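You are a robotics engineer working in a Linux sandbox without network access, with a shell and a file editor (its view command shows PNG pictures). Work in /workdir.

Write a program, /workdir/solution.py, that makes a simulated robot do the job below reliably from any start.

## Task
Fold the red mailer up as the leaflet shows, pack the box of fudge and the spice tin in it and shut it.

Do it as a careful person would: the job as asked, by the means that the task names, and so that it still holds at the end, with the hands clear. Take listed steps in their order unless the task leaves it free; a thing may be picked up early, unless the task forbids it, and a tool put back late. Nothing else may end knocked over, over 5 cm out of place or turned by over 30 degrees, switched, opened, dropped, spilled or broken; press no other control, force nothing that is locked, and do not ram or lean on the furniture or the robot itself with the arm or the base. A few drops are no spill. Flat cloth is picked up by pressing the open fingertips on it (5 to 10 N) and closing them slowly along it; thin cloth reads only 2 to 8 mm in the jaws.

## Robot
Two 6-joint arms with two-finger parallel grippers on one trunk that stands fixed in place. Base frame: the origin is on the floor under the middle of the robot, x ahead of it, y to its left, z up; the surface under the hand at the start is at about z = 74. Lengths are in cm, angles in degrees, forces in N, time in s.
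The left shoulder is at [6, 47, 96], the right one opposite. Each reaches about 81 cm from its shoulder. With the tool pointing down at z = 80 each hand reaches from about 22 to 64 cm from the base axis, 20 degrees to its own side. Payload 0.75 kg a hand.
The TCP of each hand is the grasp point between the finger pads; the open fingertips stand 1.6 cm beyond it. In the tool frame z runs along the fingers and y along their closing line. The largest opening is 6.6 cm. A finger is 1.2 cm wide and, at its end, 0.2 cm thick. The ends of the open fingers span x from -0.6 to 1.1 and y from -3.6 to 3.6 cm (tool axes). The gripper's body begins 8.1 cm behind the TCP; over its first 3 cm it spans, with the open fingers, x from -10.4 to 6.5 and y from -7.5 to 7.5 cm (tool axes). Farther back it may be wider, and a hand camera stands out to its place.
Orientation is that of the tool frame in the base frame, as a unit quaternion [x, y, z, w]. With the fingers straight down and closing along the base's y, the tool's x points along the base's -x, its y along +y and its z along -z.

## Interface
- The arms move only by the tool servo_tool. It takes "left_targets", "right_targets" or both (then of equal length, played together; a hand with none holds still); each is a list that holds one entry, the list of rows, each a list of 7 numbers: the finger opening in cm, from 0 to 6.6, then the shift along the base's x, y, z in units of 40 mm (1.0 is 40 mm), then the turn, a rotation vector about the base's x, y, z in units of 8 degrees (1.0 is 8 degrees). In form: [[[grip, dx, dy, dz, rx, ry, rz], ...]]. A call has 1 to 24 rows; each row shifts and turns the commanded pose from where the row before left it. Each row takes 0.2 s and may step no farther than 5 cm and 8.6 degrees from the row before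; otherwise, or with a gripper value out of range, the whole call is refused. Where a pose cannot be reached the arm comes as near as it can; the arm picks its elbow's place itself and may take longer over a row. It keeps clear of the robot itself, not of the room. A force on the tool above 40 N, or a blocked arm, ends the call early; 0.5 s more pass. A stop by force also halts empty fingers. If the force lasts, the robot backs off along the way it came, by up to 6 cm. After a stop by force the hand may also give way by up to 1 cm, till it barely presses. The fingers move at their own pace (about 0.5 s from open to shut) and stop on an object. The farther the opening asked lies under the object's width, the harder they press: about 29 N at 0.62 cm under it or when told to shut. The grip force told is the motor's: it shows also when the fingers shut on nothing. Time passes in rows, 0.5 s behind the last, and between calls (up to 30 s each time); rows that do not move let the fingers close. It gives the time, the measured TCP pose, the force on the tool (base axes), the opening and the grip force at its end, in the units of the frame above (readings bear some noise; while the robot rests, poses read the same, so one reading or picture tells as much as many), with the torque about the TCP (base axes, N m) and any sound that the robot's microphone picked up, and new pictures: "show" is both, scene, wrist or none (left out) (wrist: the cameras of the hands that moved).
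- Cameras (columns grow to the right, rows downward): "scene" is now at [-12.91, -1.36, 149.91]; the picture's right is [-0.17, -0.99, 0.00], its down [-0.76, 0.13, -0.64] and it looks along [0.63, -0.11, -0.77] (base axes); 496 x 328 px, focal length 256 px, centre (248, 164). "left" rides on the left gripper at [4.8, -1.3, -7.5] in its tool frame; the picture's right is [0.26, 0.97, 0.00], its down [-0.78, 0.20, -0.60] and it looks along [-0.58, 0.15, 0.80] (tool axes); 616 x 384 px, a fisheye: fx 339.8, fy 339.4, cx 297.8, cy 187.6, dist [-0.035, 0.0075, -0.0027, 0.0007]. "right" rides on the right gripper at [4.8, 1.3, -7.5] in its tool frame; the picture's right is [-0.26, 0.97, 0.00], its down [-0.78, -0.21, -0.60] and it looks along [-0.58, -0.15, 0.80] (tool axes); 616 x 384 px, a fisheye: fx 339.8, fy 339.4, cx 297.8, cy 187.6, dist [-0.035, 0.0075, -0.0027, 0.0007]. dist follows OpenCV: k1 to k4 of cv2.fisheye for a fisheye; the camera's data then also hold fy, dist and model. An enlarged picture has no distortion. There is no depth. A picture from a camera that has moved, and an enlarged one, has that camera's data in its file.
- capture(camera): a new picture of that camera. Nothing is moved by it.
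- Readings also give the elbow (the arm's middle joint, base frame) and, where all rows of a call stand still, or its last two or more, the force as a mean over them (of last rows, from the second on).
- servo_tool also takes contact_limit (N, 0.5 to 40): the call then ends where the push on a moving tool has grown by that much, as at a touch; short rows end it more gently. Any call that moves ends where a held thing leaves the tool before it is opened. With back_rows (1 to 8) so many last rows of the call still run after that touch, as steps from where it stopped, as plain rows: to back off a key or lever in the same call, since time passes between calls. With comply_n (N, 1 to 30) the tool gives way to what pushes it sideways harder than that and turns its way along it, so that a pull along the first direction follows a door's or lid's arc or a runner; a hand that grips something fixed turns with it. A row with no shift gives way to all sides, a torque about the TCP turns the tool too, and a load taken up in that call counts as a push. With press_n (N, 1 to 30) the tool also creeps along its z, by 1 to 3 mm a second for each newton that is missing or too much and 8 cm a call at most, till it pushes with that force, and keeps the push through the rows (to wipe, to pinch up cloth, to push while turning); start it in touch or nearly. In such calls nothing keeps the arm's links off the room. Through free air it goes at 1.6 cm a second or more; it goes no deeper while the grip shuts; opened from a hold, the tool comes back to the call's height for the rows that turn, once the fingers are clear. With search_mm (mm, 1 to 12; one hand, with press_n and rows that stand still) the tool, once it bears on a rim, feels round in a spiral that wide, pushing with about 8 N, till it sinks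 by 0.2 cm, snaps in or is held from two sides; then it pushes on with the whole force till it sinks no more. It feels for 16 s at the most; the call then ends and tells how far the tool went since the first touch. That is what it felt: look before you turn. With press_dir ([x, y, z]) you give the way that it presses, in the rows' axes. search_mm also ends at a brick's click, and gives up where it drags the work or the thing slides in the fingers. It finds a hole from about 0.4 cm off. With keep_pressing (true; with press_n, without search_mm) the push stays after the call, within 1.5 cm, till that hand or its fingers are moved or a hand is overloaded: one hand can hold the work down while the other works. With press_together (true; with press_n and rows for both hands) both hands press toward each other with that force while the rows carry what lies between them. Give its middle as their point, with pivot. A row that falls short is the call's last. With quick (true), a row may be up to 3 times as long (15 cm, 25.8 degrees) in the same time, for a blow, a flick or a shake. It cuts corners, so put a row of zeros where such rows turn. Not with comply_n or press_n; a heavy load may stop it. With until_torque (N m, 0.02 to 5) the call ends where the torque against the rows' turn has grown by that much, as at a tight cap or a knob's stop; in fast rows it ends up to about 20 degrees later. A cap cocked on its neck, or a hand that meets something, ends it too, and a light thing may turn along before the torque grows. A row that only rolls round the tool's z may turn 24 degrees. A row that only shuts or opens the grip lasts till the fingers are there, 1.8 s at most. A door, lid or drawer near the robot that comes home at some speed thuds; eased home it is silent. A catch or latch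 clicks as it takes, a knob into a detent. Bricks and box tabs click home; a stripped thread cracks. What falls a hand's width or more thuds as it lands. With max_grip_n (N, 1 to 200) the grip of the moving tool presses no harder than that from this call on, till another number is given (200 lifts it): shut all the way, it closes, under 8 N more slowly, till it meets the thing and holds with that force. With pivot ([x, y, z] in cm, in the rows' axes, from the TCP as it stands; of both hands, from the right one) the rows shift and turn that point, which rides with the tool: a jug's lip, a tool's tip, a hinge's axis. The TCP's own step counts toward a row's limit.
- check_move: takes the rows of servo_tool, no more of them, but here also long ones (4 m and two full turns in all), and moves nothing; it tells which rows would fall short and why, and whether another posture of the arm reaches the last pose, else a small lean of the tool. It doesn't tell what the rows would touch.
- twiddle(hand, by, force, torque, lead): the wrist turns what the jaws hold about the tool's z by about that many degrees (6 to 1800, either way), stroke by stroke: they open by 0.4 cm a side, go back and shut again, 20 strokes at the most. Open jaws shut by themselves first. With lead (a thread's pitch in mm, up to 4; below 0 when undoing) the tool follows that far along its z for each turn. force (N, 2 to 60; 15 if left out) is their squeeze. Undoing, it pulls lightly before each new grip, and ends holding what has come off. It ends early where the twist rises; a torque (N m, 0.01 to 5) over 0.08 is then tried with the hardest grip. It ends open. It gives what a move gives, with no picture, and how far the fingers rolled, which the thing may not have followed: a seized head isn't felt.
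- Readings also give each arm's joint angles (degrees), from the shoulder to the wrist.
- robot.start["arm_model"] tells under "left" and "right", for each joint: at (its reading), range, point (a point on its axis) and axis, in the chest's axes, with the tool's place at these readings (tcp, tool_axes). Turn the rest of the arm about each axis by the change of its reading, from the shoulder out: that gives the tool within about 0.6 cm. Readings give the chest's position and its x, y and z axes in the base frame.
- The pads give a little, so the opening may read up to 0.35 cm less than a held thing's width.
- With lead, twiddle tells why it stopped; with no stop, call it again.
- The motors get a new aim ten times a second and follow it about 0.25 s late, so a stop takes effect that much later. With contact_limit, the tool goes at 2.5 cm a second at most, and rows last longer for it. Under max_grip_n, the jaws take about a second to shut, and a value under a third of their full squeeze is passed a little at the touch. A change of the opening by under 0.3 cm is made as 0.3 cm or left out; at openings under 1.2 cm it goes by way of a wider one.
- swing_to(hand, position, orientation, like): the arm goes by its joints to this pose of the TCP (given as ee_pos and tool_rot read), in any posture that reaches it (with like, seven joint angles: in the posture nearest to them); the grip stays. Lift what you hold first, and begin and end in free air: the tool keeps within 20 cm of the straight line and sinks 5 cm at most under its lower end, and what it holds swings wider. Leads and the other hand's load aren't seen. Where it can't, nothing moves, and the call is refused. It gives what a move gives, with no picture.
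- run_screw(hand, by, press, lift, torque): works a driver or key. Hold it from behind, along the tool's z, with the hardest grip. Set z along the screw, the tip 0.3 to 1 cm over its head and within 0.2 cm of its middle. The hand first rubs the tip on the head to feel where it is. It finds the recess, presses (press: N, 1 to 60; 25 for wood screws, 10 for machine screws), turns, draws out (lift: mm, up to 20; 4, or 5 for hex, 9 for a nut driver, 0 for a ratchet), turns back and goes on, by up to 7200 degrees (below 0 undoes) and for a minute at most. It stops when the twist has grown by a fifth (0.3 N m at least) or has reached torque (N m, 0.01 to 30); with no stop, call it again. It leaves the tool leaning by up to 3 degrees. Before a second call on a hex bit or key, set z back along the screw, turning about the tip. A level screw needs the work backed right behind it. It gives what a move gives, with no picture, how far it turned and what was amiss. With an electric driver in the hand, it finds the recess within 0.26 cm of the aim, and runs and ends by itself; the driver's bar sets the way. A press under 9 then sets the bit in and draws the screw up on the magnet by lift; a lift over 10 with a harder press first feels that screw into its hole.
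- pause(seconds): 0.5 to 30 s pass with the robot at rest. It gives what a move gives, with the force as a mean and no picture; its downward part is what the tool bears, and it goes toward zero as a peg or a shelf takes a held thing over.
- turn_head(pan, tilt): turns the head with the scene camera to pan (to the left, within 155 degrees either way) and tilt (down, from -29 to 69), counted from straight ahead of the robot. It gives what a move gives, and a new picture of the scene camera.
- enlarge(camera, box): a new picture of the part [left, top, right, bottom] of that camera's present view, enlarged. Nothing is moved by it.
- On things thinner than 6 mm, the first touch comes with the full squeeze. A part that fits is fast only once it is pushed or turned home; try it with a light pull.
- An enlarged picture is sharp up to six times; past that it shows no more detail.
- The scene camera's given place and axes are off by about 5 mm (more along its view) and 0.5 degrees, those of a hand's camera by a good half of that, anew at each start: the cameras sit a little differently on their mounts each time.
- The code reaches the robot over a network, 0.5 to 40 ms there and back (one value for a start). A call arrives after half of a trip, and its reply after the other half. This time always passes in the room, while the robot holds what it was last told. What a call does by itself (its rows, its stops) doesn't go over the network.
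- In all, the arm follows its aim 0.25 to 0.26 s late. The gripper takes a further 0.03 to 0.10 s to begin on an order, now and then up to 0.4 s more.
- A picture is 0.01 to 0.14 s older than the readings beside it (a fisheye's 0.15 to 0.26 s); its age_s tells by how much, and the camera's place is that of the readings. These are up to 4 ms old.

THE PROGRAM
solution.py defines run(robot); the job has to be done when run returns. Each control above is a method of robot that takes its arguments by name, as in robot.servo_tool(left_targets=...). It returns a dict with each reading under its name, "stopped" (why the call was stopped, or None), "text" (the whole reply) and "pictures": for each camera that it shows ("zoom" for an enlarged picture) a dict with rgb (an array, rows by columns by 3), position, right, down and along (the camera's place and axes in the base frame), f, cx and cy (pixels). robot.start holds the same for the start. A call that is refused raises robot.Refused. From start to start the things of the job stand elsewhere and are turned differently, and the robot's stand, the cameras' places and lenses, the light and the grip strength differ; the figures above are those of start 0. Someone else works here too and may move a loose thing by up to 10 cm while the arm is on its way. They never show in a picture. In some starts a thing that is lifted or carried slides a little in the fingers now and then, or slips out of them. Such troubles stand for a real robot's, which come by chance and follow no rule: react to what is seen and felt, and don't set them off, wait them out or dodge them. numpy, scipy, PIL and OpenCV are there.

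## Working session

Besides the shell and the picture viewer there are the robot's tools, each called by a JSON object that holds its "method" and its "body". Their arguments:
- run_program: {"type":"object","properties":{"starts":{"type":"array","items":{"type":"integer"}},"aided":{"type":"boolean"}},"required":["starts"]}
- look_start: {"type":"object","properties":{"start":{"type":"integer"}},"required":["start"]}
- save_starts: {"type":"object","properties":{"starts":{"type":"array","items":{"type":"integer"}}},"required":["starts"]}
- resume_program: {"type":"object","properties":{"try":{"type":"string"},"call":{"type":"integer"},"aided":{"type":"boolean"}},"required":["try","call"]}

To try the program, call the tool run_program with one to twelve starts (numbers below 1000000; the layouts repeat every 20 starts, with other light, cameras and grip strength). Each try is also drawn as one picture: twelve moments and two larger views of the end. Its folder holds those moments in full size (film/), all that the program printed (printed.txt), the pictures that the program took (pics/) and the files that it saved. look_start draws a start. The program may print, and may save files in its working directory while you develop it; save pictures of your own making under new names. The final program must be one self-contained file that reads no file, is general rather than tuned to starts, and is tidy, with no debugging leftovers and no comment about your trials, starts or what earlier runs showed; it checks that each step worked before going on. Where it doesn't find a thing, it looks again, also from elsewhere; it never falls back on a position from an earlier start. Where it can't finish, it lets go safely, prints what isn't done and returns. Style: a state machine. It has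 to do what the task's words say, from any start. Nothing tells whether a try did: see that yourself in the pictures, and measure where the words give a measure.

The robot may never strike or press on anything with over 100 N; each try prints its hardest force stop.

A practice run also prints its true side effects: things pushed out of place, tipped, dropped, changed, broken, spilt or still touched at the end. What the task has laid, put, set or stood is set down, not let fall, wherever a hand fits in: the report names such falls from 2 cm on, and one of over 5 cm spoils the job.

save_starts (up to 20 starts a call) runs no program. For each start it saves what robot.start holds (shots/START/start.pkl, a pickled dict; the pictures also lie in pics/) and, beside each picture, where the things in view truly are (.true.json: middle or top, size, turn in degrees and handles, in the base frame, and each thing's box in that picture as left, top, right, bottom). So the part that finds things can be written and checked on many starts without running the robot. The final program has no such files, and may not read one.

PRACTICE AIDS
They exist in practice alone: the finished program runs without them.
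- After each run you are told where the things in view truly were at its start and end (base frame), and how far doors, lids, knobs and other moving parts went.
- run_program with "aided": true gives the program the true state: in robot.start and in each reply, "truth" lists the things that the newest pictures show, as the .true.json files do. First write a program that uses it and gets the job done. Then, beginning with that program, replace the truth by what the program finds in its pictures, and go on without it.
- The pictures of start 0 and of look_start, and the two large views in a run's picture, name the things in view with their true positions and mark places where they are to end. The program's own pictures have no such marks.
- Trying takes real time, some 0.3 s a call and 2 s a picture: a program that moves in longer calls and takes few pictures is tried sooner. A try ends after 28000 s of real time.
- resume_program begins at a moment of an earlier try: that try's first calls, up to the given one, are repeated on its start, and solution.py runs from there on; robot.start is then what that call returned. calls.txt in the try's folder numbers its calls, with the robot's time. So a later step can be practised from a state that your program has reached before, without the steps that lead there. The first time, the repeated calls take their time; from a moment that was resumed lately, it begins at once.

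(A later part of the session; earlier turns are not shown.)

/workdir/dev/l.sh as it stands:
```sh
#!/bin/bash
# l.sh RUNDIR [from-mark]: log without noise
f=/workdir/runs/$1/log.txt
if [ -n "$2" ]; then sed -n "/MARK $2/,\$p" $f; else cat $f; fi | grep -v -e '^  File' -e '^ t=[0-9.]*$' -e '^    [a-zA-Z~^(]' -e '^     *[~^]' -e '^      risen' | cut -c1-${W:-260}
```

```bash
cd /workdir && grep -h "^END" runs/045_*/log.txt; W=215 dev/l.sh 045_start32 | sed -e 's/ e([-0-9. ]*)//g' | grep -v -e "touch" -e "height corr" | head -150
```

```text
END t 1088.0 calls 615 wall 2510
END t 430.2 calls 248 wall 869
END t 1190.4 calls 669 wall 2800
   calibration {'left': np.int64(4), 'right': np.int64(4), 'scene': np.int64(1)}
   search scene box of fudge ('(25.7 -4.2 75.0)', '(168.7)')
   search scene spice tin ('(43.5 -20.5 75.0)', '(0.0)')
surveyed (41.59 19.86 -155.78) (25.7 -4.2 168.7) (43.5 -20.5 0.0) || dge=(25.4, -4.3, 74.9, -11.0, 0) || tin=(43.0, -20.5, 74.9, -81.0, 0) || M=(41.3, 19.8, 74.1, -156.0, 0)
   places {'front wall': '(36 6 -70)2.0', 'left front ear': '(37 6 -85)2.0', 'right front ear': '(37 6 -85)2.0', 'back ears': '(36 4 -90)2.0', 'left side': '(36 4 -85)2.0', 'right side': '(36 4 -85)2.0', 'pack left'
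   zero (0.8 -0.0 0.0 -3.4 -0.3 -1.1)(-0.1 -0.3 0.0) (0.8 -0.1 0.3 -3.5 -0.5 -3.1)(-0.1 0.4 -0.1)
#### MARK clear_table t 23.8 call 15 wall 48 cpu 3 (41.6 19.9 -155.8)
   shift box of fudge right 13.0 (25.7 -4.2 75.0) to (52.0 -35.0 75.0) (-45.4) for right
   seen (25.62 -4.19 74.95) (168.8) off (0.02 -0.08 -5.61)
   seen (25.64 -4.16 74.95) (168.7) off (0.10 0.06 -2.39)
on table t=39.2 | l (31.40 31.51 19.41) F(-1 1 0) g6.59 | r (25.62 -3.87 0.20) F(2 0 16) g6.59
gripped t=43.7 | r (25.47 -4.12 0.20) F(1 2 0) g5.08 || dge=(25.4, -4.3, 75.0, -11.0, 0)
set down t=54.7 | r (52.31 -34.87 0.12) F(-0 0 8) g5.08 || dge=(52.3, -34.8, 75.0, 135.0, 1)
transferred t=59.3 | r (51.52 -34.84 9.11) F(0 -0 -2) g6.57 || dge=(52.3, -34.8, 74.9, 135.0, 0)
   shift spice tin right 13.0 (43.5 -20.5 75.0) to (44.0 -25.0 75.0) (60.1) for right
   seen (43.16 -20.56 74.95) (90.0) off (-0.46 -0.02 -5.80)
   seen (43.11 -20.54 74.95) (90.0) off (-0.13 0.17 -2.27)
on table t=75.4 | l (31.46 31.45 19.30) F(-1 0 0) g6.59 | r (42.83 -20.32 0.27) F(0 -3 14) g6.59
gripped t=79.6 | r (42.44 -20.53 0.26) F(3 2 -0) g5.46 || tin=(42.4, -20.6, 75.0, -80.0, 0)
set down t=86.5 | r (44.09 -25.01 0.27) F(-1 -1 16) g5.46 || tin=(44.0, -25.0, 75.0, -110.0, 0)
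transferred t=93.0 | r (43.94 -25.23 10.32) F(0 -1 -2) g6.59 || tin=(44.0, -25.0, 74.9, -110.0, 0)
   look  41.58 19.85 -155.8 moved -0.01 -0.02 0.0 n=[305] mis=0.00  ERR 0.28 0.05 0.2 
#### MARK front_wall t 95.8 call 56 wall 167 cpu 4 (41.6 19.8 -155.8)
   look  41.59 19.86 -155.7 moved 0.01 0.01 0.0 n=[240] mis=0.00  ERR 0.29 0.06 0.3 
sliding t=119.9 | l (38.48 28.39 0.32) F(8 1 10) g0.00 | r (54.93 -1.61 0.48) F(-6 -6 9) g0.00 || M=(35.5, 10.9, 74.2, -100.0, 0)
sliding t=121.2 | l (37.56 28.12 0.30) F(9 0 12) g0.00 | r (55.30 -1.22 0.51) F(-6 -5 10) g0.00 || M=(35.4, 10.5, 74.2, -98.0, 0)
   look  35.44 10.40 -98.7 moved -2.38 1.61 -9.4 n=[313] mis=0.00  ERR 0.24 0.00 0.3  || M=(35.2, 10.4, 74.2, -99.0, 0)
   look  35.45 10.40 -98.7 moved 0.01 -0.00 -0.0 n=[260] mis=0.00  ERR 0.25 -0.00 0.3 
sliding t=147.1 | l (30.88 23.67 0.34) F(7 3 11) g0.00 | r (42.23 -11.68 0.25) F(-8 -3 12) g0.00 || M=(36.5, 6.6, 74.2, -78.0, 0)
sliding t=148.4 | l (29.92 23.44 0.34) F(6 -4 8) g0.00 | r (43.03 -11.70 0.27) F(-8 -1 9) g0.00 || M=(36.4, 6.6, 74.2, -76.0, 0)
sliding t=149.5 | l (29.71 23.74 0.34) F(3 -7 12) g0.00
sliding t=150.6
   look  36.58 6.55 -76.3 moved 0.16 0.74 -6.5 n=[319] mis=0.00  ERR 0.18 0.05 -0.3  || M=(36.4, 6.5, 74.2, -76.0, 0)
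pinned t=166.3 | l (40.42 4.98 0.46) F(-3 6 24) g0.00 | r (30.80 -21.50 19.48) F(2 2 -1) g0.00 || M=(36.4, 6.5, 74.1, -76.0, 0)
   look r 36.64 6.49 -76.4 moved 0.06 -0.06 -0.0 n=[235, 70] mis=0.00 (-0.09 0.02 0.05) ERR 0.24 -0.01 -0.4 
slipped t=183.3 | l (41.08 5.01 0.44) F(1 4 24) g0.00 | r (31.41 1.36 2.31) F(-1 -0 -3) g6.59 || M=(37.3, 6.5, 74.1, -76.0, 0)
   look r 37.53 6.55 -76.6 moved 0.90 0.06 -0.2 n=[232, 57] mis=0.00 (-0.07 0.04 0.02) ERR 0.23 0.05 -0.6 front -0/0.1
lifted t=203.9 | l (41.35 5.08 0.43) F(1 3 24) g0.00 | r (32.50 1.97 5.59) F(-8 -4 2) g6.59 || M=(37.7, 6.7, 74.1, -77.0, 0) | front 51.0
   look  37.26 6.98 -77.5 moved -0.27 0.43 -1.0 n=[219] mis=0.00  ERR 0.16 -0.02 -0.5 front 21/21.6 || M=(37.1, 7.0, 74.2, -77.0, 0) | front 21.6
pinned t=216.4 | l (39.97 11.28 0.45) F(-3 7 26) g0.00 | r (28.22 0.71 5.28) F(2 3 -1) g6.59 || M=(37.1, 6.9, 74.1, -77.0, 0)
   look r 37.32 6.90 -77.5 moved 0.05 -0.07 0.0 n=[205, 66] mis=0.00 (0.04 -0.03 0.07) ERR 0.22 0.00 -0.5 front 21/21.6
lifted t=227.7 | r (32.58 2.32 4.35) F(-4 -4 -3) g6.59 || M=(37.3, 6.8, 74.2, -77.0, 1) | front 54.0
creased t=262.5 | l (40.27 11.20 0.44) F(-3 4 24) g0.00 | r (39.99 4.27 3.79) F(-8 -7 5) g6.59 || M=(37.5, 6.7, 74.1, -76.0, 0) | front 143.5 | front ear L -19.7 | front ear R 
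   look  37.43 7.03 -76.1 moved 0.12 0.13 1.5 n=[304] mis=0.00  ERR 0.23 0.03 -0.1 front 110/85.6, front ear L -12/-8.1, front ear R -13/-8.1 || M=(37.2, 7.0, 74.2, -76.0, 0) | front 85.6 | front ear L -8.1 | front 
#### MARK front_ears t 274.4 call 161 wall 579 cpu 6 (37.4 7.0 -76.1)
wall pinched t=280.6 | l (30.84 31.59 19.78) F(3 -1 -1) g0.00 | r (32.97 -0.26 2.63) F(3 4 -1) g0.19 || M=(36.9, 6.9, 74.2, -76.0, 0)
carried t=282.8 | r (31.67 -0.24 2.64) F(3 5 0) g0.19 || M=(36.6, 6.2, 74.2, -84.0, 0)
   look  36.82 6.29 -84.4 moved -0.18 0.29 0.6 n=[288] mis=0.00  ERR 0.22 0.09 -0.4 front 88/86.0, front ear L -7/-8.1
ear pinched t=293.1 | l (31.13 11.41 3.31) F(-4 4 2) g0.61 | r (31.66 -0.41 2.77) F(3 0 -0) g0.19 || M=(36.8, 5.9, 74.2, -86.0, 1) | front ear L 172.0
   look  37.20 5.80 -86.1 moved 0.39 -0.49 -1.7 n=[238] mis=0.00  ERR 0.40 0.00 -0.1 front 89/85.6, front ear R -7/-8.1 || M=(36.8, 5.8, 74.3, -86.0, 1)
ear pinched t=305.6 | l (31.46 11.49 3.25) F(-0 3 1) g0.61 | r (32.45 -0.46 3.12) F(-4 -6 1) g0.61 || M=(37.2, 6.1, 74.2, -85.0, 0) | front 86.2 | front ear R 172.0
carried t=313.7 | l (32.74 11.15 10.23) F(1 0 -2) g4.77 | r (30.83 -1.57 3.05) F(3 4 0) g0.59 || M=(35.9, 4.9, 74.2, -86.0, 0) | front 85.4 | front ear L 103.3
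   look  35.73 5.67 -88.9 moved -0.27 1.67 1.1 n=[346] mis=0.00  ERR 0.23 -0.03 0.1 front 91/82.3, front ear L 102/103.2, front ear R 102/102.9 || M=(35.5, 5.7, 74.2, -89.0, 0) | front 82.3 | front ear R 102.9
#### MARK back_ears t 319.6 call 189 wall 687 cpu 7 (35.7 5.7 -88.9)
   look  35.74 5.69 -88.9 moved 0.02 0.02 -0.0 n=[298] mis=0.00  ERR 0.24 -0.01 0.1 
sliding t=336.6 | l (35.77 23.55 0.28) F(-6 9 15) g0.00 | r (36.26 -14.00 0.28) F(0 5 8) g0.00 || M=(35.8, 5.3, 74.2, -89.0, 0)
sliding t=337.9 | l (35.95 22.92 0.29) F(-3 4 9) g0.00 | r (36.19 -14.79 0.28) F(2 6 8) g0.00 || M=(35.9, 4.7, 74.2, -89.0, 0)
   look  36.06 4.55 -89.0 moved -0.07 0.20 -0.0 n=[345] mis=0.00  ERR 0.16 -0.05 -0.0  || M=(35.9, 4.6, 74.2, -89.0, 0)
pinned t=352.5 | l (38.50 7.95 0.44) F(-4 7 25) g0.00 | r (31.01 -21.45 19.67) F(2 2 -0) g0.00 || M=(36.0, 4.4, 74.1, -89.0, 0)
   look r 36.19 4.33 -89.0 moved 0.13 -0.22 0.0 n=[268, 87] mis=0.00 (0.15 0.02 0.10) ERR 0.19 0.03 0.0  || M=(36.0, 4.3, 74.1, -89.0, 0)
lifted t=374.4 | r (44.26 -5.55 4.22) F(2 -5 0) g3.25 || M=(36.2, 4.3, 74.1, -88.0, 0) | back ear R 49.3
   look r 36.37 4.28 -87.9 moved 0.18 -0.05 1.1 n=[277, 96] mis=0.00 (0.02 0.01 0.03) ERR 0.17 -0.02 0.1 back ear R 20/20.9 | back ear R 20.9
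lifted t=385.6 | r (44.15 -3.61 4.34) F(-4 -5 -0) g3.21 | back ear R 74.0
creased t=394.3 | r (43.83 1.33 1.36) F(-3 -4 1) g3.21 | back ear R 171.9
   look  36.11 4.56 -88.0 moved -0.25 0.28 -0.1 n=[344] mis=0.00  ERR 0.21 -0.04 0.0 back ear R 94/99.5 || M=(35.9, 4.6, 74.1, -88.0, 0) | back ear R 99.5
pinned t=413.7 | l (30.86 32.00 19.98) F(2 -1 0) g0.00 | r (38.32 0.79 0.40) F(-2 -4 22) g0.00 || M=(36.0, 4.8, 74.1, -88.0, 0)
   look l 36.26 4.80 -88.0 moved 0.14 0.24 -0.1 n=[272, 74] mis=0.00 (-0.04 -0.08 0.21) ERR 0.16 0.00 -0.0  || M=(36.1, 4.8, 74.1, -88.0, 0)
lifted t=435.6 | l (43.31 15.06 4.44) F(-2 6 4) g3.28 | back ear L 49.8
   look l 36.34 4.80 -88.3 moved 0.08 -0.00 -0.3 n=[283, 84] mis=0.00 (0.01 0.14 0.12) ERR 0.24 -0.00 -0.3 back ear L 20/21.2 | back ear L 21.2
lifted t=449.6 | l (43.53 12.47 3.68) F(-3 3 -0) g3.21 | back ear L 84.1
creased t=458.2 | l (43.55 8.35 1.54) F(-7 10 9) g3.28 | r (38.46 0.82 0.40) F(-3 -4 24) g0.00 | back ear L 172.0
   look  36.16 4.35 -88.2 moved -0.17 -0.44 0.1 n=[346] mis=0.00  ERR 0.26 -0.05 -0.2 back ear L 99/100.0 || M=(35.9, 4.4, 74.2, -88.0, 0) | back ear L 100.0
#### MARK left_side t 470.3 call 299 wall 1021 cpu 8 (36.2 4.4 -88.2)
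ears pinched t=487.6 | l (43.13 13.14 3.07) F(5 -5 -0) g0.19 | r (43.43 -3.93 2.89) F(6 8 -2) g0.19 || M=(36.0, 4.4, 74.3, -89.0, 1) | back ear L 90.8 | back ear R 89.0 | oute
back wall t=491.1 | l (40.84 12.85 3.72) F(2 -3 2) g0.19 | r (41.11 -4.08 3.44) F(3 4 -3) g0.19 || M=(35.6, 4.3, 74.3, -89.0, 1) | back 36.7
   look  35.82 4.30 -88.8 moved -0.34 -0.06 -0.6 n=[212] mis=0.00  ERR 0.22 -0.00 0.2 back 38/36.7
carried t=492.7 | l (40.52 12.99 3.73) F(-2 2 3) g0.19 | r (41.68 -3.94 3.48) F(3 5 -2) g0.19 || M=(35.7, 4.2, 74.3, -86.0, 1) | back ear L 91.6 | back ear R 87.9
   look  35.75 4.11 -85.1 moved -0.25 0.11 -0.1 n=[190] mis=0.00  ERR 0.15 0.11 -0.1 back 38/34.2 || M=(35.6, 4.0, 74.3, -85.0, 2) | back 34.2 | back ear R 89.3 | outer R 0.7
ears pinched t=503.5 | l (40.67 13.14 3.93) F(6 -6 0) g0.19 | r (41.71 -3.98 3.69) F(2 3 -2) g0.19 || M=(35.5, 4.0, 74.4, -84.0, 3) | back 33.3 | back ear L 89.6
astride t=518.9 | l (40.76 13.27 4.19) F(2 -1 -4) g0.19 | r (38.15 -3.68 0.52) F(-2 -4 22) g2.90 || M=(35.6, 4.2, 74.6, -84.0, 3) | back 35.8 | back ear L 87.5 | outer R 2.7
back wall t=523.2 | l (37.62 13.18 2.90) F(4 -2 -2) g0.19 | r (38.15 -3.48 0.44) F(-0 0 20) g2.98 || M=(35.3, 4.3, 74.2, -82.0, 0) | back 86.2 | outer R 0.3
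   look  35.51 4.26 -82.8 moved -0.24 0.15 2.4 n=[207] mis=0.00  ERR 0.21 -0.04 -0.8 back 86/86.3
back wall t=524.6 | l (37.43 13.12 2.81) F(1 1 1) g0.19 || M=(35.2, 4.3, 74.2, -82.0, 0) | back 89.9
   look  35.52 4.21 -82.7 moved 0.01 -0.05 0.0 n=[202] mis=0.00  ERR 0.32 -0.09 -0.7 back 89/89.9
clamped t=532.9 | l (37.13 12.97 2.67) F(0 1 1) g0.19 | r (38.40 -4.05 0.45) F(-4 -4 20) g0.19 || M=(35.0, 4.0, 74.2, -82.0, 0) | back ear R 92.0 | front ear R 94.7
   look l 35.19 4.04 -81.8 moved -0.32 -0.17 1.0 n=[262, 56] mis=0.00 (0.22 0.08 -0.15) ERR 0.19 0.04 0.2 
lifted t=556.0 | l (32.19 21.35 4.34) F(-1 2 -2) g4.62 | r (38.60 -4.16 0.41) F(-3 -5 20) g0.19 || M=(35.0, 3.9, 74.1, -81.0, 0) | inner L 27.0 | outer L 7.1 | top L 12.8
   look l 35.24 3.87 -80.7 moved 0.05 -0.18 1.0 n=[258, 51] mis=0.00 (-0.02 0.02 -0.01) ERR 0.24 -0.03 0.3 inner L 12/10.3 || M=(35.0, 3.9, 74.2, -81.0, 0) | inner L 10.3 | outer L -0.1 | top L 1.1
lifted t=571.2 | l (32.02 20.89 4.38) F(-1 3 -2) g4.62 || M=(35.0, 3.9, 74.2, -80.0, 0) | inner L 28.2 | outer L 9.1 | top L 13.9
raised t=579.5 | l (33.86 9.11 9.48) F(-2 5 4) g6.59 || M=(35.0, 3.9, 74.1, -80.0, 0) | back ear L 90.4 | inner L 15.9 | outer L 90.4 | top L 8.5
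top folded t=589.6 | l (34.17 7.49 6.93) F(1 -2 5) g6.53 | back ear L 96.0 | front ear L 89.1 | inner L 45.3 | outer L 88.0 | top L 86.6
side raised t=593.2 | l (32.90 14.11 16.08) F(1 0 -2) g6.55 || M=(35.0, 3.9, 74.2, -80.0, 0) | inner L 22.9 | top L 48.5
down t=606.1 | l (33.79 10.81 1.06) F(-2 6 3) g4.07 || M=(35.0, 3.9, 74.1, -80.0, 0) | front 83.4 | front ear L 92.0 | inner L 62.3 | outer L 90.4 | top L 88.2
   [servo_tool t=610.9 rows=9] l tips=[33.4  11.55 74.32] F=[ 0.9 -0.5 -0.9] g=2.6 
      >> stopped in row 9 (left hand): the held thing left the tool; the commanded pose is now the measured one
   [servo_tool t=613.9 rows=5] l tips=[33.68 11.9  74.95] F=[-0.2 -0.6 -2.1] g=1.81 
      >> stopped in row 5 (left hand): the held thing left the tool; the commanded pose is now the measured one
rolled t=616.1 | l (33.70 12.20 0.89) F(1 -1 -2) g1.22 || M=(35.1, 3.9, 74.2, -80.0, 0) | back ear L 89.5 | front ear L 89.5 | inner L 108.3 | outer L 89.8 | top L 69.5
squeezed t=620.4 | l (33.96 12.37 2.52) F(-0 2 0) g0.88 | r (38.72 -4.11 0.41) F(-2 -5 20) g0.19 | inner L 110.4
dragged t=622.6 | l (34.01 12.39 1.47) F(-1 5 11) g0.94 || M=(35.1, 3.9, 74.1, -80.0, 0) | inner L 101.4 | top L 78.9
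squeezed t=627.0 | l (34.21 12.41 2.52) F(-0 2 -0) g0.86 || M=(35.2, 3.9, 74.2, -80.0, 1) | inner L 100.6 | top L 79.7
   [servo_tool t=629.4 rows=9] l tips=[34.32 12.4  76.06] F=[-7.9 10.6 24.5] g=0.9 
      >> heard: click, click
dragged t=629.4 | l (34.32 12.40 2.06) F(-8 11 24) g0.90 || M=(35.2, 3.9, 74.1, -80.0, 0) | front 86.7 | outer L 90.4
   look  35.37 3.80 -81.0 moved 0.13 -0.06 -0.3 n=[293] mis=0.00  ERR 0.17 0.10 0.0 lid -1/?, back 89/? || M=(35.2, 3.7, 74.1, -81.0, 0) | inner L 99.6 | outer L 89.6
#### MARK right_side t 659.3 call 404 wall 1538 cpu 11 (35.4 3.8 -81.0)
clamped t=677.7 | l (33.50 12.20 0.34) F(-3 3 22) g0.82 | r (30.70 -21.74 19.99) F(2 1 -0) g2.37 || M=(35.2, 3.8, 74.2, -81.0, 0) | back 89.1 | front 87.9 | inner L 100.2
   look r 35.43 3.80 -81.4 moved 0.06 -0.01 -0.4 n=[217, 39] mis=0.00 (0.00 0.18 0.08) ERR 0.23 -0.00 -0.4 
lifted t=705.6 | r (37.63 -14.16 5.03) F(-2 -8 4) g4.68 || M=(35.2, 3.8, 74.1, -81.0, 0) | inner R 30.1 | top R 14.2
   look r 35.42 3.88 -81.7 moved -0.01 0.08 -0.3 n=[217, 42] mis=0.00 (-0.05 -0.02 0.16) ERR 0.22 0.08 -0.7 inner R 9/10.0 || M=(35.2, 3.8, 74.2, -81.0, 0) | inner R 10.0 | top R -0.5
lifted t=720.5 | r (37.37 -14.13 4.26) F(-0 -4 -1) g4.62 || M=(35.2, 3.8, 74.1, -82.0, 0) | inner R 31.3 | top R 13.5
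raised t=729.0 | r (35.68 -1.67 9.41) F(-2 -4 -0) g6.47 || M=(35.2, 3.8, 74.2, -82.0, 0) | inner R 16.2 | outer R 90.1 | top R 3.9
top folded t=739.0 | l (33.62 12.23 0.32) F(-3 2 20) g0.82 | r (35.55 -0.03 7.07) F(2 2 6) g6.40 || M=(35.2, 3.8, 74.1, -82.0, 0) | back ear R 94.1 | front ear R 93.2 | inner R 3
side raised t=742.7 | r (36.30 -6.81 16.16) F(-1 0 -2) g6.45 || M=(35.2, 3.8, 74.2, -82.0, 0) | inner R 14.8 | top R 56.7
down t=755.5 | r (36.42 -3.04 1.22) F(-1 -6 2) g4.03 || M=(35.2, 3.8, 74.1, -82.0, 0) | back ear R 90.2 | front ear R 90.3 | inner R 51.3 | outer R 90.4 | top R 99.4
   [servo_tool t=761.0 rows=11] r tips=[35.88 -4.05 74.18] F=[-1.4 -0.2 -0.1] g=2.58 
      >> stopped in row 11 (right hand): the held thing left the tool; the commanded pose is now the measured one
   [servo_tool t=764.0 rows=4] r tips=[36.45 -4.42 74.89] F=[ 0.2  1.6 -2.3] g=1.85 
      >> stopped in row 1 (right hand): the held thing left the tool; the commanded pose is now the measured one
rolled t=765.6 | r (36.44 -4.52 1.07) F(2 3 -2) g1.20 || M=(35.3, 3.8, 74.2, -82.0, 0) | back ear R 89.5 | front ear R 89.5 | inner R 109.3 | top L 80.4 | top R 69.4
squeezed t=774.8 | l (33.57 12.38 9.70) F(0 0 -2) g2.42 | r (36.80 -4.00 2.71) F(2 3 -0) g0.99 || M=(35.3, 4.3, 74.2, -81.0, 0) | inner L 99.2
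dragged t=776.9 | r (36.94 -4.09 2.08) F(-1 -1 11) g1.01 || M=(35.3, 4.2, 74.2, -81.0, 0)
   [servo_tool t=782.1 rows=8] r tips=[37.31 -3.73 76.96] F=[ 0.6  0.4 -0.2] g=0.86 
      >> heard: click, click
squeezed t=782.1 | l (33.61 12.28 9.92) F(1 -1 -2) g2.42 | r (37.31 -3.73 2.96) F(1 0 -0) g0.86 || M=(35.3, 4.7, 74.7, -81.0, 3) | inner R 100.1 | outer R 89.7 | top R 80.3
dragged t=784.4 | r (37.40 -3.49 2.64) F(-4 -3 19) g0.94 || M=(35.4, 4.8, 74.2, -81.0, 0)
   look  35.55 4.43 -81.5 moved 0.13 0.55 0.2 n=[238] mis=0.00  ERR 0.15 0.03 -0.5 lid -0/?, back 89/? || M=(35.4, 4.4, 74.1, -81.0, 0) | inner R 99.0
#### MARK pack_goods t 800.9 call 482 wall 1888 cpu 12 (35.5 4.4 -81.5)
carried t=816.6 | l (33.25 10.02 4.21) F(-1 3 0) g0.84 | r (30.75 -22.02 19.96) F(2 2 -1) g2.37 || M=(35.1, 1.6, 74.6, -80.0, 0) | front 89.2 | inner L 100.2
   look  35.25 1.61 -79.8 moved 0.25 -0.39 0.2 n=[245] mis=0.00  ERR 0.15 0.01 0.2  || M=(35.1, 1.6, 74.1, -80.0, 0)
   seen (52.32 -34.68 74.95) (-45.2) off (0.15 0.33 -5.94)
   seen (52.33 -34.62 74.95) (-45.4) off (-0.04 0.03 -2.50)
on table t=846.0 | l (30.69 32.07 19.94) F(1 -1 -0) g3.04 | r (52.31 -34.75 0.27) F(-1 1 16) g6.59 | inner L 99.3
gripped t=850.5 | r (52.06 -34.69 0.28) F(2 0 0) g5.04 || dge=(52.3, -34.8, 75.0, 135.0, 0)
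   in hand (0.53 0.00 0.95) -> ('(0.29 -0.19 1.04)', '(0.0 0.1 -0.3)')
   look r 35.27 1.67 -79.9 moved 0.02 0.06 -0.0 n=[170, 36] mis=0.02 (0.15 -0.34 -0.40) ERR 0.17 0.07 0.1 lid -0/0.3, back 89/89.2 || dge=(33.1, 4.4, 83.1, -169.0, 9)
   in hand (0.29 -0.19 1.04) -> ('(0.33 -0.15 1.06)', '(0.4 -0.4 -0.2)')
set down t=864.0 | r (35.32 4.95 0.62) F(-2 -3 11) g5.06 || dge=(35.2, 5.1, 75.6, -169.0, 9) || M=(35.5, 1.7, 74.1, -80.0, 0)
packed t=868.5 | l (30.65 32.11 20.06) F(1 -1 -0) g3.04 | r (34.43 3.35 8.54) F(2 5 -2) g5.82 || dge=(35.2, 5.1, 75.2, -170.0, 0) || M=(35.5, 1.6, 74.1, -80.0, 0)
   look  35.62 1.64 -80.4 moved 0.36 -0.03 -0.5 n=[246] mis=0.01  ERR 0.12 0.04 -0.4 lid -0/0.2, back 89/?
   seen (44.22 -25.27 74.95) (105.1) off (0.19 -0.29 -5.97)
   seen (44.22 -25.25 74.95) (105.1) off (0.10 -0.07 -2.36)
on table t=888.5 | r (44.43 -25.01 0.30) F(-1 -2 16) g6.59
gripped t=892.8 | r (44.19 -25.19 0.30) F(1 1 -1) g5.50 || tin=(44.0, -25.1, 75.0, -110.0, 0)
   in hand (0.33 0.00 0.95) -> ('(0.32 0.03 0.88)', '(0.2 1.0 -0.0)')
   look r 35.69 1.71 -80.7 moved 0.06 0.08 -0.2 n=[178, 26] mis=0.01 (-0.15 0.01 -0.34) ERR 0.19 0.11 -0.7 lid -0/0.2, back 89/89.3 || tin=(34.6, -1.6, 83.0, 155.0, 9)
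   in hand (0.32 0.03 0.88) -> ('(0.36 -0.09 0.89)', '(0.2 0.2 -0.0)')
set down t=913.5 | r (36.65 -1.16 0.96) F(-1 -4 5) g5.50 || dge=(35.2, 5.6, 75.2, -171.0, 0) || tin=(36.4, -0.8, 75.9, 154.0, 9) || M=(35.5, 1.8, 74.1, -80.0, 0)
packed t=917.5 | r (35.25 -0.53 8.47) F(-0 -2 -2) g6.28 || dge=(35.1, 6.1, 75.2, -171.0, 0) || tin=(36.4, -0.7, 75.2, 154.0, 0) || M=(35.5, 2.2, 74.1, -81.0, 0)
   look  35.56 2.20 -80.8 moved -0.13 0.49 -0.2 n=[250] mis=0.01  ERR 0.06 0.00 0.2 lid -0/0.2, back 89/?
```

```bash
cd /workdir && cat > dev/l.sh <<'EOF'
#!/bin/bash
# l.sh RUNDIR [from-mark [to-mark]]: log without noise
f=/workdir/runs/$1/log.txt
if [ -n "$3" ]; then sed -n "/MARK $2/,/MARK $3/p" $f; elif [ -n "$2" ]; then sed -n "/MARK $2/,\$p" $f; else cat $f; fi | grep -v -e '^  File' -e '^ t=[0-9.]*$' -e '^    [a-zA-Z~^(]' -e '^     *[~^]' -e '^      risen' -e '   touch' -e 'height corr' -e 'held thing left' -e '^   .servo_tool' | sed -e 's/ e([-0-9. ]*)//g' -e 's/ mis=0.0[0-9]//' -e 's/\.0, /, /g' | cut -c1-${W:-220}
EOF
dev/l.sh 045_start32 shut_lid | head -75
```

```text
#### MARK shut_lid t 929.6 call 546 wall 2102 cpu 16 (35.6 2.2 -80.8)
carried t=945.6 | l (34.32 10.36 3.95) F(-0 1 -2) g0.84 | r (30.99 -21.53 19.89) F(1 1 -0) g6.28 || dge=(35.2, 5.6, 75.3, -180, 0) || tin=(35.5, -1.3, 75.3, 146, 0) || M=(35, 1.7, 74.2, -89, 0) | inner L 100.0
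   look  35.09 1.77 -89.6 moved 0.09 -0.23 0.4 n=[250]  ERR 0.09 0.07 -0.6  || dge=(35.2, 5.6, 75.2, -180, 0) || tin=(35.5, -1.3, 75.2, 146, 0) || M=(35, 1.7, 74.1, -89, 0)
lid held t=970.3 | l (40.69 7.69 12.93) F(-2 2 3) g0.19 | r (30.99 -21.55 20.09) F(2 0 -1) g6.28 || dge=(35.3, 5.6, 75.2, 180, 0) || tin=(35.5, -1.3, 75.2, 145, 0) || M=(35, 1.7, 74.2, -89, 0) | inner L 99.2
   look  35.14 1.78 -90.0 moved 0.04 0.01 -0.4 n=[222]  ERR 0.14 0.08 -1.0 lid -1/-0.6, back 89/89.4
wing pinched t=986.5 | l (40.77 7.55 12.93) F(-1 1 3) g0.19 | r (40.44 -3.13 12.75) F(2 1 -1) g0.63 || dge=(35.3, 5.5, 75.3, 180, 0) || tin=(35.5, -1.4, 75.3, 145, 0) || M=(35.1, 1.6, 74.2, -90, 0) | back 89.7 | lid -1.0
lid left t=989.6 | l (40.76 17.53 12.71) F(3 -1 -2) g3.99 || dge=(35.4, 5.6, 75.3, 178, 0) || tin=(35.4, -1.3, 75.3, 144, 0) || M=(35.1, 1.7, 74.2, -91, 0) | lid -1.8
   look  35.22 1.83 -91.6 moved 0.08 0.05 -1.6 n=[244]  ERR 0.12 0.13 -0.6 lid -4/-1.8, back 91/89.7
wing pinched t=998.4 | l (40.90 6.44 12.86) F(5 -2 -0) g1.24 | r (40.51 -3.17 12.85) F(1 0 0) g0.61 || dge=(35.8, 5.7, 75.3, 176, 0) || tin=(35.6, -1.2, 75.4, 141, 0) || M=(35.3, 1.7, 74.2, -93, 0) | wing L 164.4
lid left t=1001.7 | l (40.60 16.43 12.70) F(2 -1 -3) g5.04 || dge=(35.8, 5.7, 75.3, 176, 1) || tin=(35.6, -1.2, 75.4, 141, 1) || M=(35.3, 1.8, 74.2, -93, 1) | wing L 88.3
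   look  35.47 2.00 -93.4 moved 0.26 0.17 -1.7 n=[218]  ERR 0.17 0.20 -0.4 lid -6/-2, back 92/89.8
flap t=1019.2 | l (39.91 1.01 16.35) F(-2 4 5) g3.63 | r (40.42 -3.20 12.93) F(1 -2 -4) g0.61 || dge=(35.7, 5.6, 75.3, 177, 1) || tin=(35.5, -1.3, 75.4, 142, 1) || M=(35.3, 1.6, 74.3, -92, 1) | flap 109.7 | lid -0.9
lid left t=1022.7 | r (39.68 -12.77 12.85) F(4 1 -3) g4.98 || dge=(35.8, 5.6, 75.3, 177, 0) || tin=(35.6, -1.3, 75.3, 142, 0) || M=(35.4, 1.6, 74.2, -92, 0) | flap 107.0 | lid -0.3 | wing R 103.5
   look  35.56 1.82 -92.2 moved 0.09 -0.18 1.1 n=[215]  ERR 0.16 0.22 -0.2 lid -7/-0.3, back 93/89.9
wall top held t=1032.9 | l (39.88 1.00 16.18) F(-1 2 3) g3.63 | r (33.58 -6.43 6.86) F(-5 -8 16) g0.63 || dge=(35.9, 5.7, 75.2, 177, 0) || tin=(35.6, -1.2, 75.2, 141, 0) || M=(35.5, 1.7, 74.1, -92, 0) | back ear R 91.1 |
lowering t=1035.4 | l (34.78 1.13 13.17) F(1 -3 3) g3.72 | back 90.9 | inner R 95.1 | lid 33.6 | top R 84.4
lowering t=1037.1 | l (33.99 0.93 11.11) F(0 1 9) g4.58 | r (33.62 -6.45 6.79) F(-5 -10 16) g0.46 || M=(35.5, 1.8, 74.1, -92, 0) | flap 109.8 | inner R 92.6 | lid 44.9 | top R 87.0
lowering t=1038.8 | l (34.01 0.81 8.83) F(-2 3 11) g5.92 || dge=(35.9, 5.8, 75.2, 177, 0) || tin=(35.7, -1.2, 75.2, 141, 0) | inner R 91.9 | lid 56.5 | top R 87.9
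shutting t=1040.4 | l (33.22 1.21 8.86) F(2 1 6) g6.59 | r (33.58 -6.26 6.80) F(-4 -4 17) g0.48 || dge=(35.3, 6, 75.2, 180, 0) || tin=(35.4, -0.9, 75.2, 144, 0) || M=(35.2, 2.1, 74.1, -90, 0) | back ear R 90.2 | flap 98.
shutting t=1041.9 | l (32.40 1.22 8.29) F(5 5 13) g6.59 || dge=(35.3, 6.1, 75.2, 180, 0) || M=(35.1, 2.1, 74.1, -90, 0) | flap 64.9 | lid 75.8
   look  35.33 2.29 -89.6 moved -0.23 0.47 2.7 n=[167]  ERR 0.13 0.19 0.4 lid 79/58.2 || M=(35.2, 2.1, 74.1, -90, 0) | front ear R 89.5 | inner R 90.0 | lid 58.2 | outer R 89.6 | wing R 103.3
#### MARK press_home t 1056.1 call 601 wall 2410 cpu 18 (35.3 2.3 -89.6)
pressed t=1081.7 | l (31.85 2.05 7.15) F(-3 2 14) g0.00 | r (31.00 -21.93 19.97) F(1 0 -1) g0.63 || dge=(36.8, 6.3, 75.2, -179, 0) || tin=(37, -0.7, 75.2, 144, 0) || M=(36.8, 2.3, 74.1, -89, 0) | flap 39.8 | front 91.2 |
   mismatch (0.14)
   look  37.21 2.80 -90.0 moved 1.88 0.51 -0.4 n=[163]  ERR 0.21 0.20 0.0 lid 94/? || dge=(37, 6.5, 75.2, -180, 0) || tin=(37.1, -0.5, 75.2, 143, 0) || M=(37, 2.6, 74.1, -90, 0) | back ear R 89.5 | flap 53.8 | wing L 88.
The mailer is folded, packed and shut.
END t 1088.0 calls 615 wall 2510
```

View /workdir/runs/045_start32/film.png

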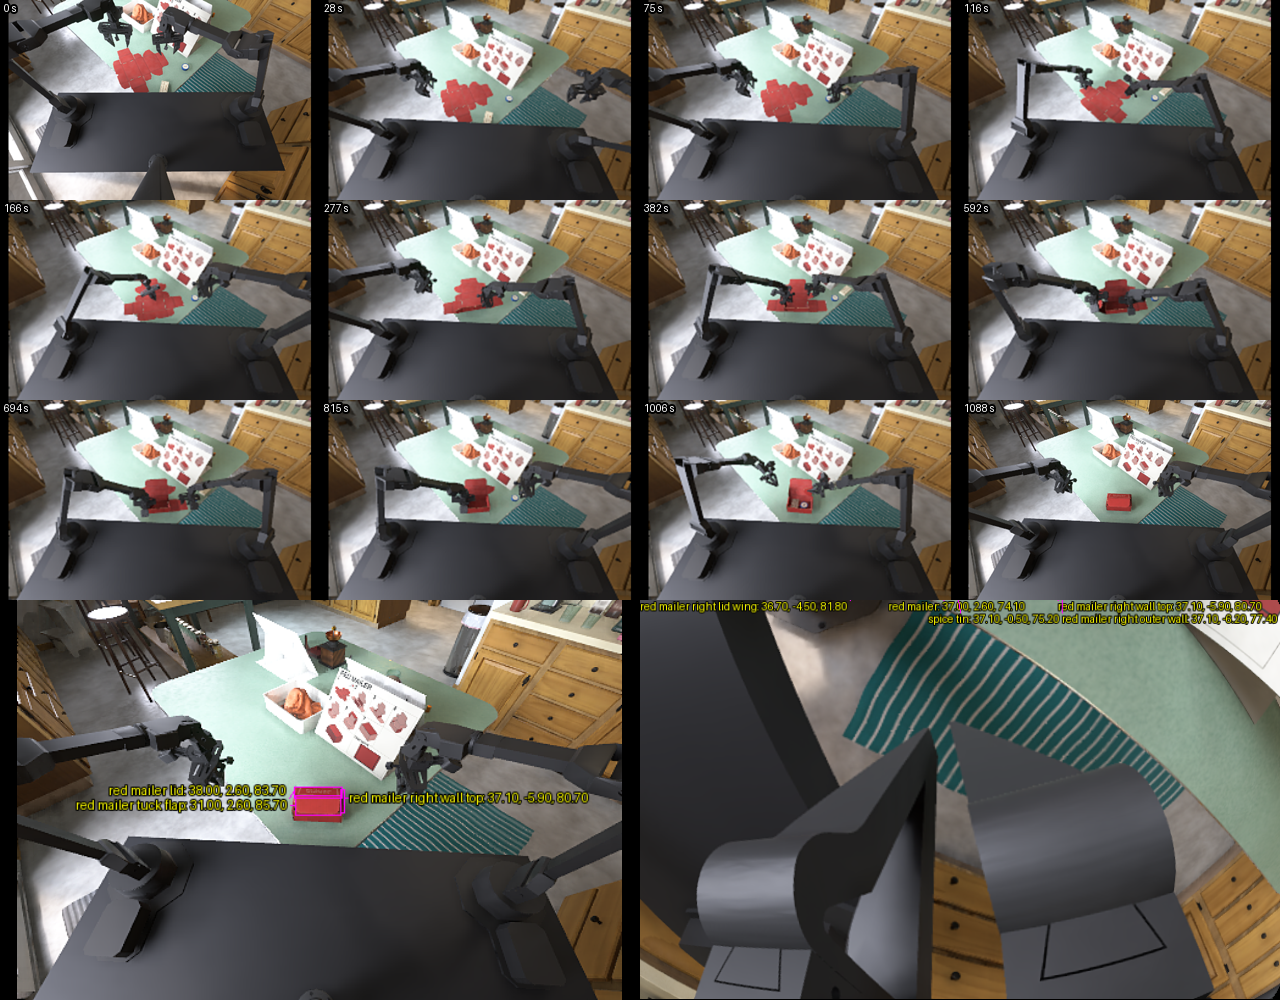

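```bash
cd /workdir && W=330 dev/l.sh 044_start58 | tail -22; grep -n "heard" runs/044_start58/log.txt | tail -3; echo; W=420 dev/l.sh 045_start32 shut_lid | grep -e ^lower -e ^shutt -e ^pressed | sed -e 's/|| dge[^|]*//' -e 's/|| tin[^|]*//'
```

```text
#### MARK wings t 757.2 call 581
flap t=769.6 | l (38.98 1.47 21.20) F(8 -6 1) g5.90 | r (37.38 -2.90 13.09) F(-4 2 -2) g0.59 || dge=(33.1, 6.3, 75.4, 177, 1) || tin=(32.8, -0.7, 75.4, 2, 1) || M=(32.7, 2.2, 74.3, -92, 1) | flap 21.5 | lid 1.5
flap t=771.0 | l (38.10 1.57 20.69) F(8 -4 2) g6.53 | r (37.25 -2.86 13.08) F(-3 2 -3) g0.61 || dge=(32.9, 6.3, 75.4, 177, 1) || tin=(32.7, -0.7, 75.4, 2, 1) || M=(32.5, 2.2, 74.3, -92, 1) | flap 35.7 | lid 2.2
flap t=773.1 | l (37.05 1.28 17.66) F(1 1 6) g6.18 | r (37.69 -3.19 13.02) F(-0 -0 -3) g0.59 || dge=(33.2, 5.9, 75.3, 177, 1) || tin=(32.8, -1.1, 75.4, 2, 1) || M=(32.7, 1.7, 74.3, -92, 1) | flap 86.9
flap t=774.5 | l (36.92 1.10 16.32) F(2 -0 5) g3.70 | r (37.93 -3.30 13.04) F(-1 -1 -4) g0.58 || dge=(33.4, 5.9, 75.3, 176, 1) || tin=(32.9, -1.1, 75.4, 0, 1) || M=(32.9, 1.7, 74.3, -93, 1) | flap 112.9 | lid 0.4
lid left t=778.0 | l (36.76 1.10 16.12) F(-1 1 4) g3.71 | r (36.71 -12.89 13.03) F(2 2 -2) g5.02 || dge=(33.6, 5.9, 75.2, 177, 0) || tin=(33.2, -1.1, 75.2, 2, 0) || M=(33.3, 1.8, 74.1, -92, 0) | flap 110.1 | lid 3.0 | wing R 103.5
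   look () -> 33.25 1.73 -91.4 moved 0.37 -0.32 2.7 n=[233] {'lid': 3.2, 'back': 89.2} true [33.3, 1.8, 74.1] -92.0
wall top held t=787.5 | l (36.64 1.10 15.90) F(-1 1 3) g3.71 | r (31.56 -6.54 7.19) F(-4 -8 19) g0.56 || dge=(33.8, 6.1, 75.2, 177, 0) || tin=(33.4, -1, 75.2, 2, 0) || M=(33.4, 1.9, 74.1, -92, 0) | back ear R 91.1 | flap 111.3 | front ear R 91.1 | lid 4.3 | outer R 90.5
#### MARK flap t 788.6 call 603
lowering t=790.5 | l (33.30 1.19 13.92) F(3 -1 3) g3.78 || M=(33.4, 2, 74.1, -92, 0) | back 90.9 | flap 112.7 | lid 24.7
lowering t=792.8 | l (31.28 1.07 10.55) F(-2 1 3) g4.45 || tin=(33.4, -0.9, 75.2, 2, 0) | flap 108.6 | lid 50.6
lowering t=794.6 | l (31.52 0.93 8.64) F(-2 -1 7) g5.41 | flap 111.6 | lid 61.0
shutting t=796.2 | l (30.52 1.23 8.31) F(2 2 2) g6.59 || dge=(33.7, 6.2, 75.2, 177, 0) | flap 104.6 | lid 68.1
shutting t=797.7 | l (28.89 1.30 7.59) F(-0 3 3) g6.59 | flap 93.2 | lid 86.3 | wing L 89.0
tucked t=798.9 | l (28.88 1.34 10.11) F(-1 -1 -1) g6.59
   look () -> 33.39 1.95 -91.2 moved 0.14 0.22 0.2 n=[183] {'lid': 83.7} true [33.4, 2, 74.1] -92.0
on lid t=814.8 | l (29.90 2.01 7.03) F(0 -0 3) g0.00 | r (30.85 -21.87 19.76) F(1 1 -0) g0.56 | flap 91.0 | front ear R 89.9 | lid 88.6
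pressed t=834.6 | l (29.91 2.02 6.54) F(1 2 12) g0.00 | r (30.85 -21.95 19.93) F(1 2 0) g0.56 | flap 88.1 | lid 91.5
shut t=835.7 | l (29.57 2.28 9.08) F(-0 -1 -2) g0.00
   look () -> 33.34 1.93 -91.4 moved -0.05 -0.02 -0.2 n=[201] {'lid': 108.0} true [33.4, 2, 74.1] -92.0
end t=859.9 | l (30.82 32.05 19.91) F(1 -1 -0) g0.00 | r (31.17 -21.33 19.38) F(0 -0 0) g0.56 | back ear R 89.9 | outer R 89.7
#### MARK shut t 860.9 call 636

lowering t=1035.4 | l (34.78 1.13 13.17) F(1 -3 3) g3.72 | back 90.9 | inner R 95.1 | lid 33.6 | top R 84.4
lowering t=1037.1 | l (33.99 0.93 11.11) F(0 1 9) g4.58 | r (33.62 -6.45 6.79) F(-5 -10 16) g0.46 || M=(35.5, 1.8, 74.1, -92, 0) | flap 109.8 | inner R 92.6 | lid 44.9 | top R 87.0
lowering t=1038.8 | l (34.01 0.81 8.83) F(-2 3 11) g5.92 | inner R 91.9 | lid 56.5 | top R 87.9
shutting t=1040.4 | l (33.22 1.21 8.86) F(2 1 6) g6.59 | r (33.58 -6.26 6.80) F(-4 -4 17) g0.48 || M=(35.2, 2.1, 74.1, -90, 0) | back ear R 90.2 | flap 98.4 | front ear R 90.3 | inner R 91.1 | lid 58.6 | top R 89.1 | wing R 104.6
shutting t=1041.9 | l (32.40 1.22 8.29) F(5 5 13) g6.59 || M=(35.1, 2.1, 74.1, -90, 0) | flap 64.9 | lid 75.8
pressed t=1081.7 | l (31.85 2.05 7.15) F(-3 2 14) g0.00 | r (31.00 -21.93 19.97) F(1 0 -1) g0.63 || M=(36.8, 2.3, 74.1, -89, 0) | flap 39.8 | front 91.2 | lid 86.9 | wing L 89.0
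```

```bash
cd /workdir && grep -e ^Trouble -e "^   at " -e MARK -e "shift" -e places runs/045_start20/log.txt | cut -c1-330; tail -3 runs/045_start20/log.txt | cut -c1-200; echo; grep -e ^Trouble -e "^   at " -e MARK -e "shift" -e places runs/045_start38/log.txt | cut -c1-330
```

```text
   places {'front wall': '(38 6 -70)2.0', 'left front ear': '(38 6 -85)2.0', 'right front ear': '(38 6 -85)2.0', 'back ears': '(35 4 -90)2.0', 'left side': '(35 4 -90)1.8', 'right side': '(35 4 -90)2.0', 'pack left': '(35 4 -90)2.0', 'pack right': '(35 0 -90)2.0', 'lid': '(35 0 -90)2.0'}
#### MARK clear_table t 28.5 call 16 wall 55 cpu 3 (37.6 13.2 -60.8)
   shift box of fudge right 13.0 (46.6 -18.2 74.9) to (40.0 -1.0 75.0) (83.5) for left
   shift box of fudge left 13.0 (40.0 -1.0 75.0) to (40.0 39.0 75.0) (16.8) for left
#### MARK front_wall t 108.5 call 58 wall 207 cpu 4 (37.3 13.2 -61.0)
#### MARK front_ears t 254.2 call 148 wall 534 cpu 6 (38.7 6.9 -69.9)
#### MARK back_ears t 299.9 call 176 wall 647 cpu 6 (35.9 3.3 -96.1)
#### MARK left_side t 425.7 call 273 wall 919 cpu 8 (36.1 3.5 -96.1)
Trouble at 'fold the back wall and the left wall': the tabs of the left wall did not click.
   at left_side > seat_wall
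#### MARK left_side t 622.5 call 379 wall 1433 cpu 10 (34.5 3.6 -87.8)
Trouble at 'fold the back wall and the left wall': could not raise the back wall.
   at left_side > turn_back_wall
Trouble while letting go: the hands would meet.
#### MARK left_side t 670.8 call 407 wall 1549 cpu 11 (32.8 3.9 -77.7)
Trouble at 'fold the back wall and the left wall': the hands would meet.
   at left_side > bring > withdraw > rise > follow > check
    def truth(r): return {NAMES.get(t['name'].replace('red mailer ',''),t['name']):t for t in r.get('truth',[])}
                                                                                              ^^^^^
AttributeError: 'NoneType' object has no attribute 'get'

   places {'front wall': '(33 6 -50)2.0', 'left front ear': '(36 6 -90)2.0', 'right front ear': '(36 6 -90)2.0', 'back ears': '(36 4 -90)2.0', 'left side': '(36 4 -85)2.0', 'right side': '(36 4 -85)2.0', 'pack left': '(36 4 -85)2.0', 'pack right': '(35 2 -80)2.0', 'lid': '(36 2 -85)2.0'}
#### MARK clear_table t 24.5 call 15 wall 48 cpu 3 (34.4 13.4 -103.4)
   shift box of fudge right 13.0 (38.6 -13.1 74.9) to (36.0 -3.0 75.0) (85.7) for left
   shift box of fudge left 13.0 (36.0 -3.0 75.0) to (62.0 29.0 75.0) (-47.8) for left
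   shift spice tin right 13.0 (54.0 -12.5 75.0) to (54.0 -17.0 75.0) (62.0) for right
#### MARK front_wall t 143.2 call 77 wall 265 cpu 5 (34.3 13.4 -103.7)
#### MARK front_ears t 330.0 call 183 wall 652 cpu 7 (33.5 6.2 -49.3)
#### MARK back_ears t 377.8 call 211 wall 772 cpu 7 (35.2 4.8 -89.7)
#### MARK left_side t 501.0 call 304 wall 1035 cpu 9 (35.2 4.7 -89.4)
#### MARK right_side t 689.9 call 408 wall 1523 cpu 11 (35.4 4.0 -79.9)
Trouble at 'fold the right wall': something is in the way of the right fingertips.
   at right_side > roll_side > touch
#### MARK right_side t 830.5 call 491 wall 1861 cpu 13 (34.7 7.4 -79.6)
Trouble at 'fold the right wall': the tabs of the right wall did not click.
   at right_side > seat_wall
Trouble while letting go: stopped in row 9 (right hand): the force on the tool passed its limit at 41 N (the readings are from after the stop); the commanded pose is now the measured one.
#### MARK right_side t 1010.2 call 572 wall 2339 cpu 16 (36.0 3.2 -85.7)
Trouble at 'fold the right wall': stopped in row 13 (right hand): the force on the tool passed its limit at 40 N (the readings are from after the stop); the commanded pose is now the measured one.
   at right_side > roll_side > line > follow
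#### MARK right_side t 1094.6 call 614 wall 2558 cpu 18 (36.6 3.5 -87.6)
Trouble at 'fold the right wall': could not get under the panel 'inner R'.
   at right_side > raise_side > get_under
```

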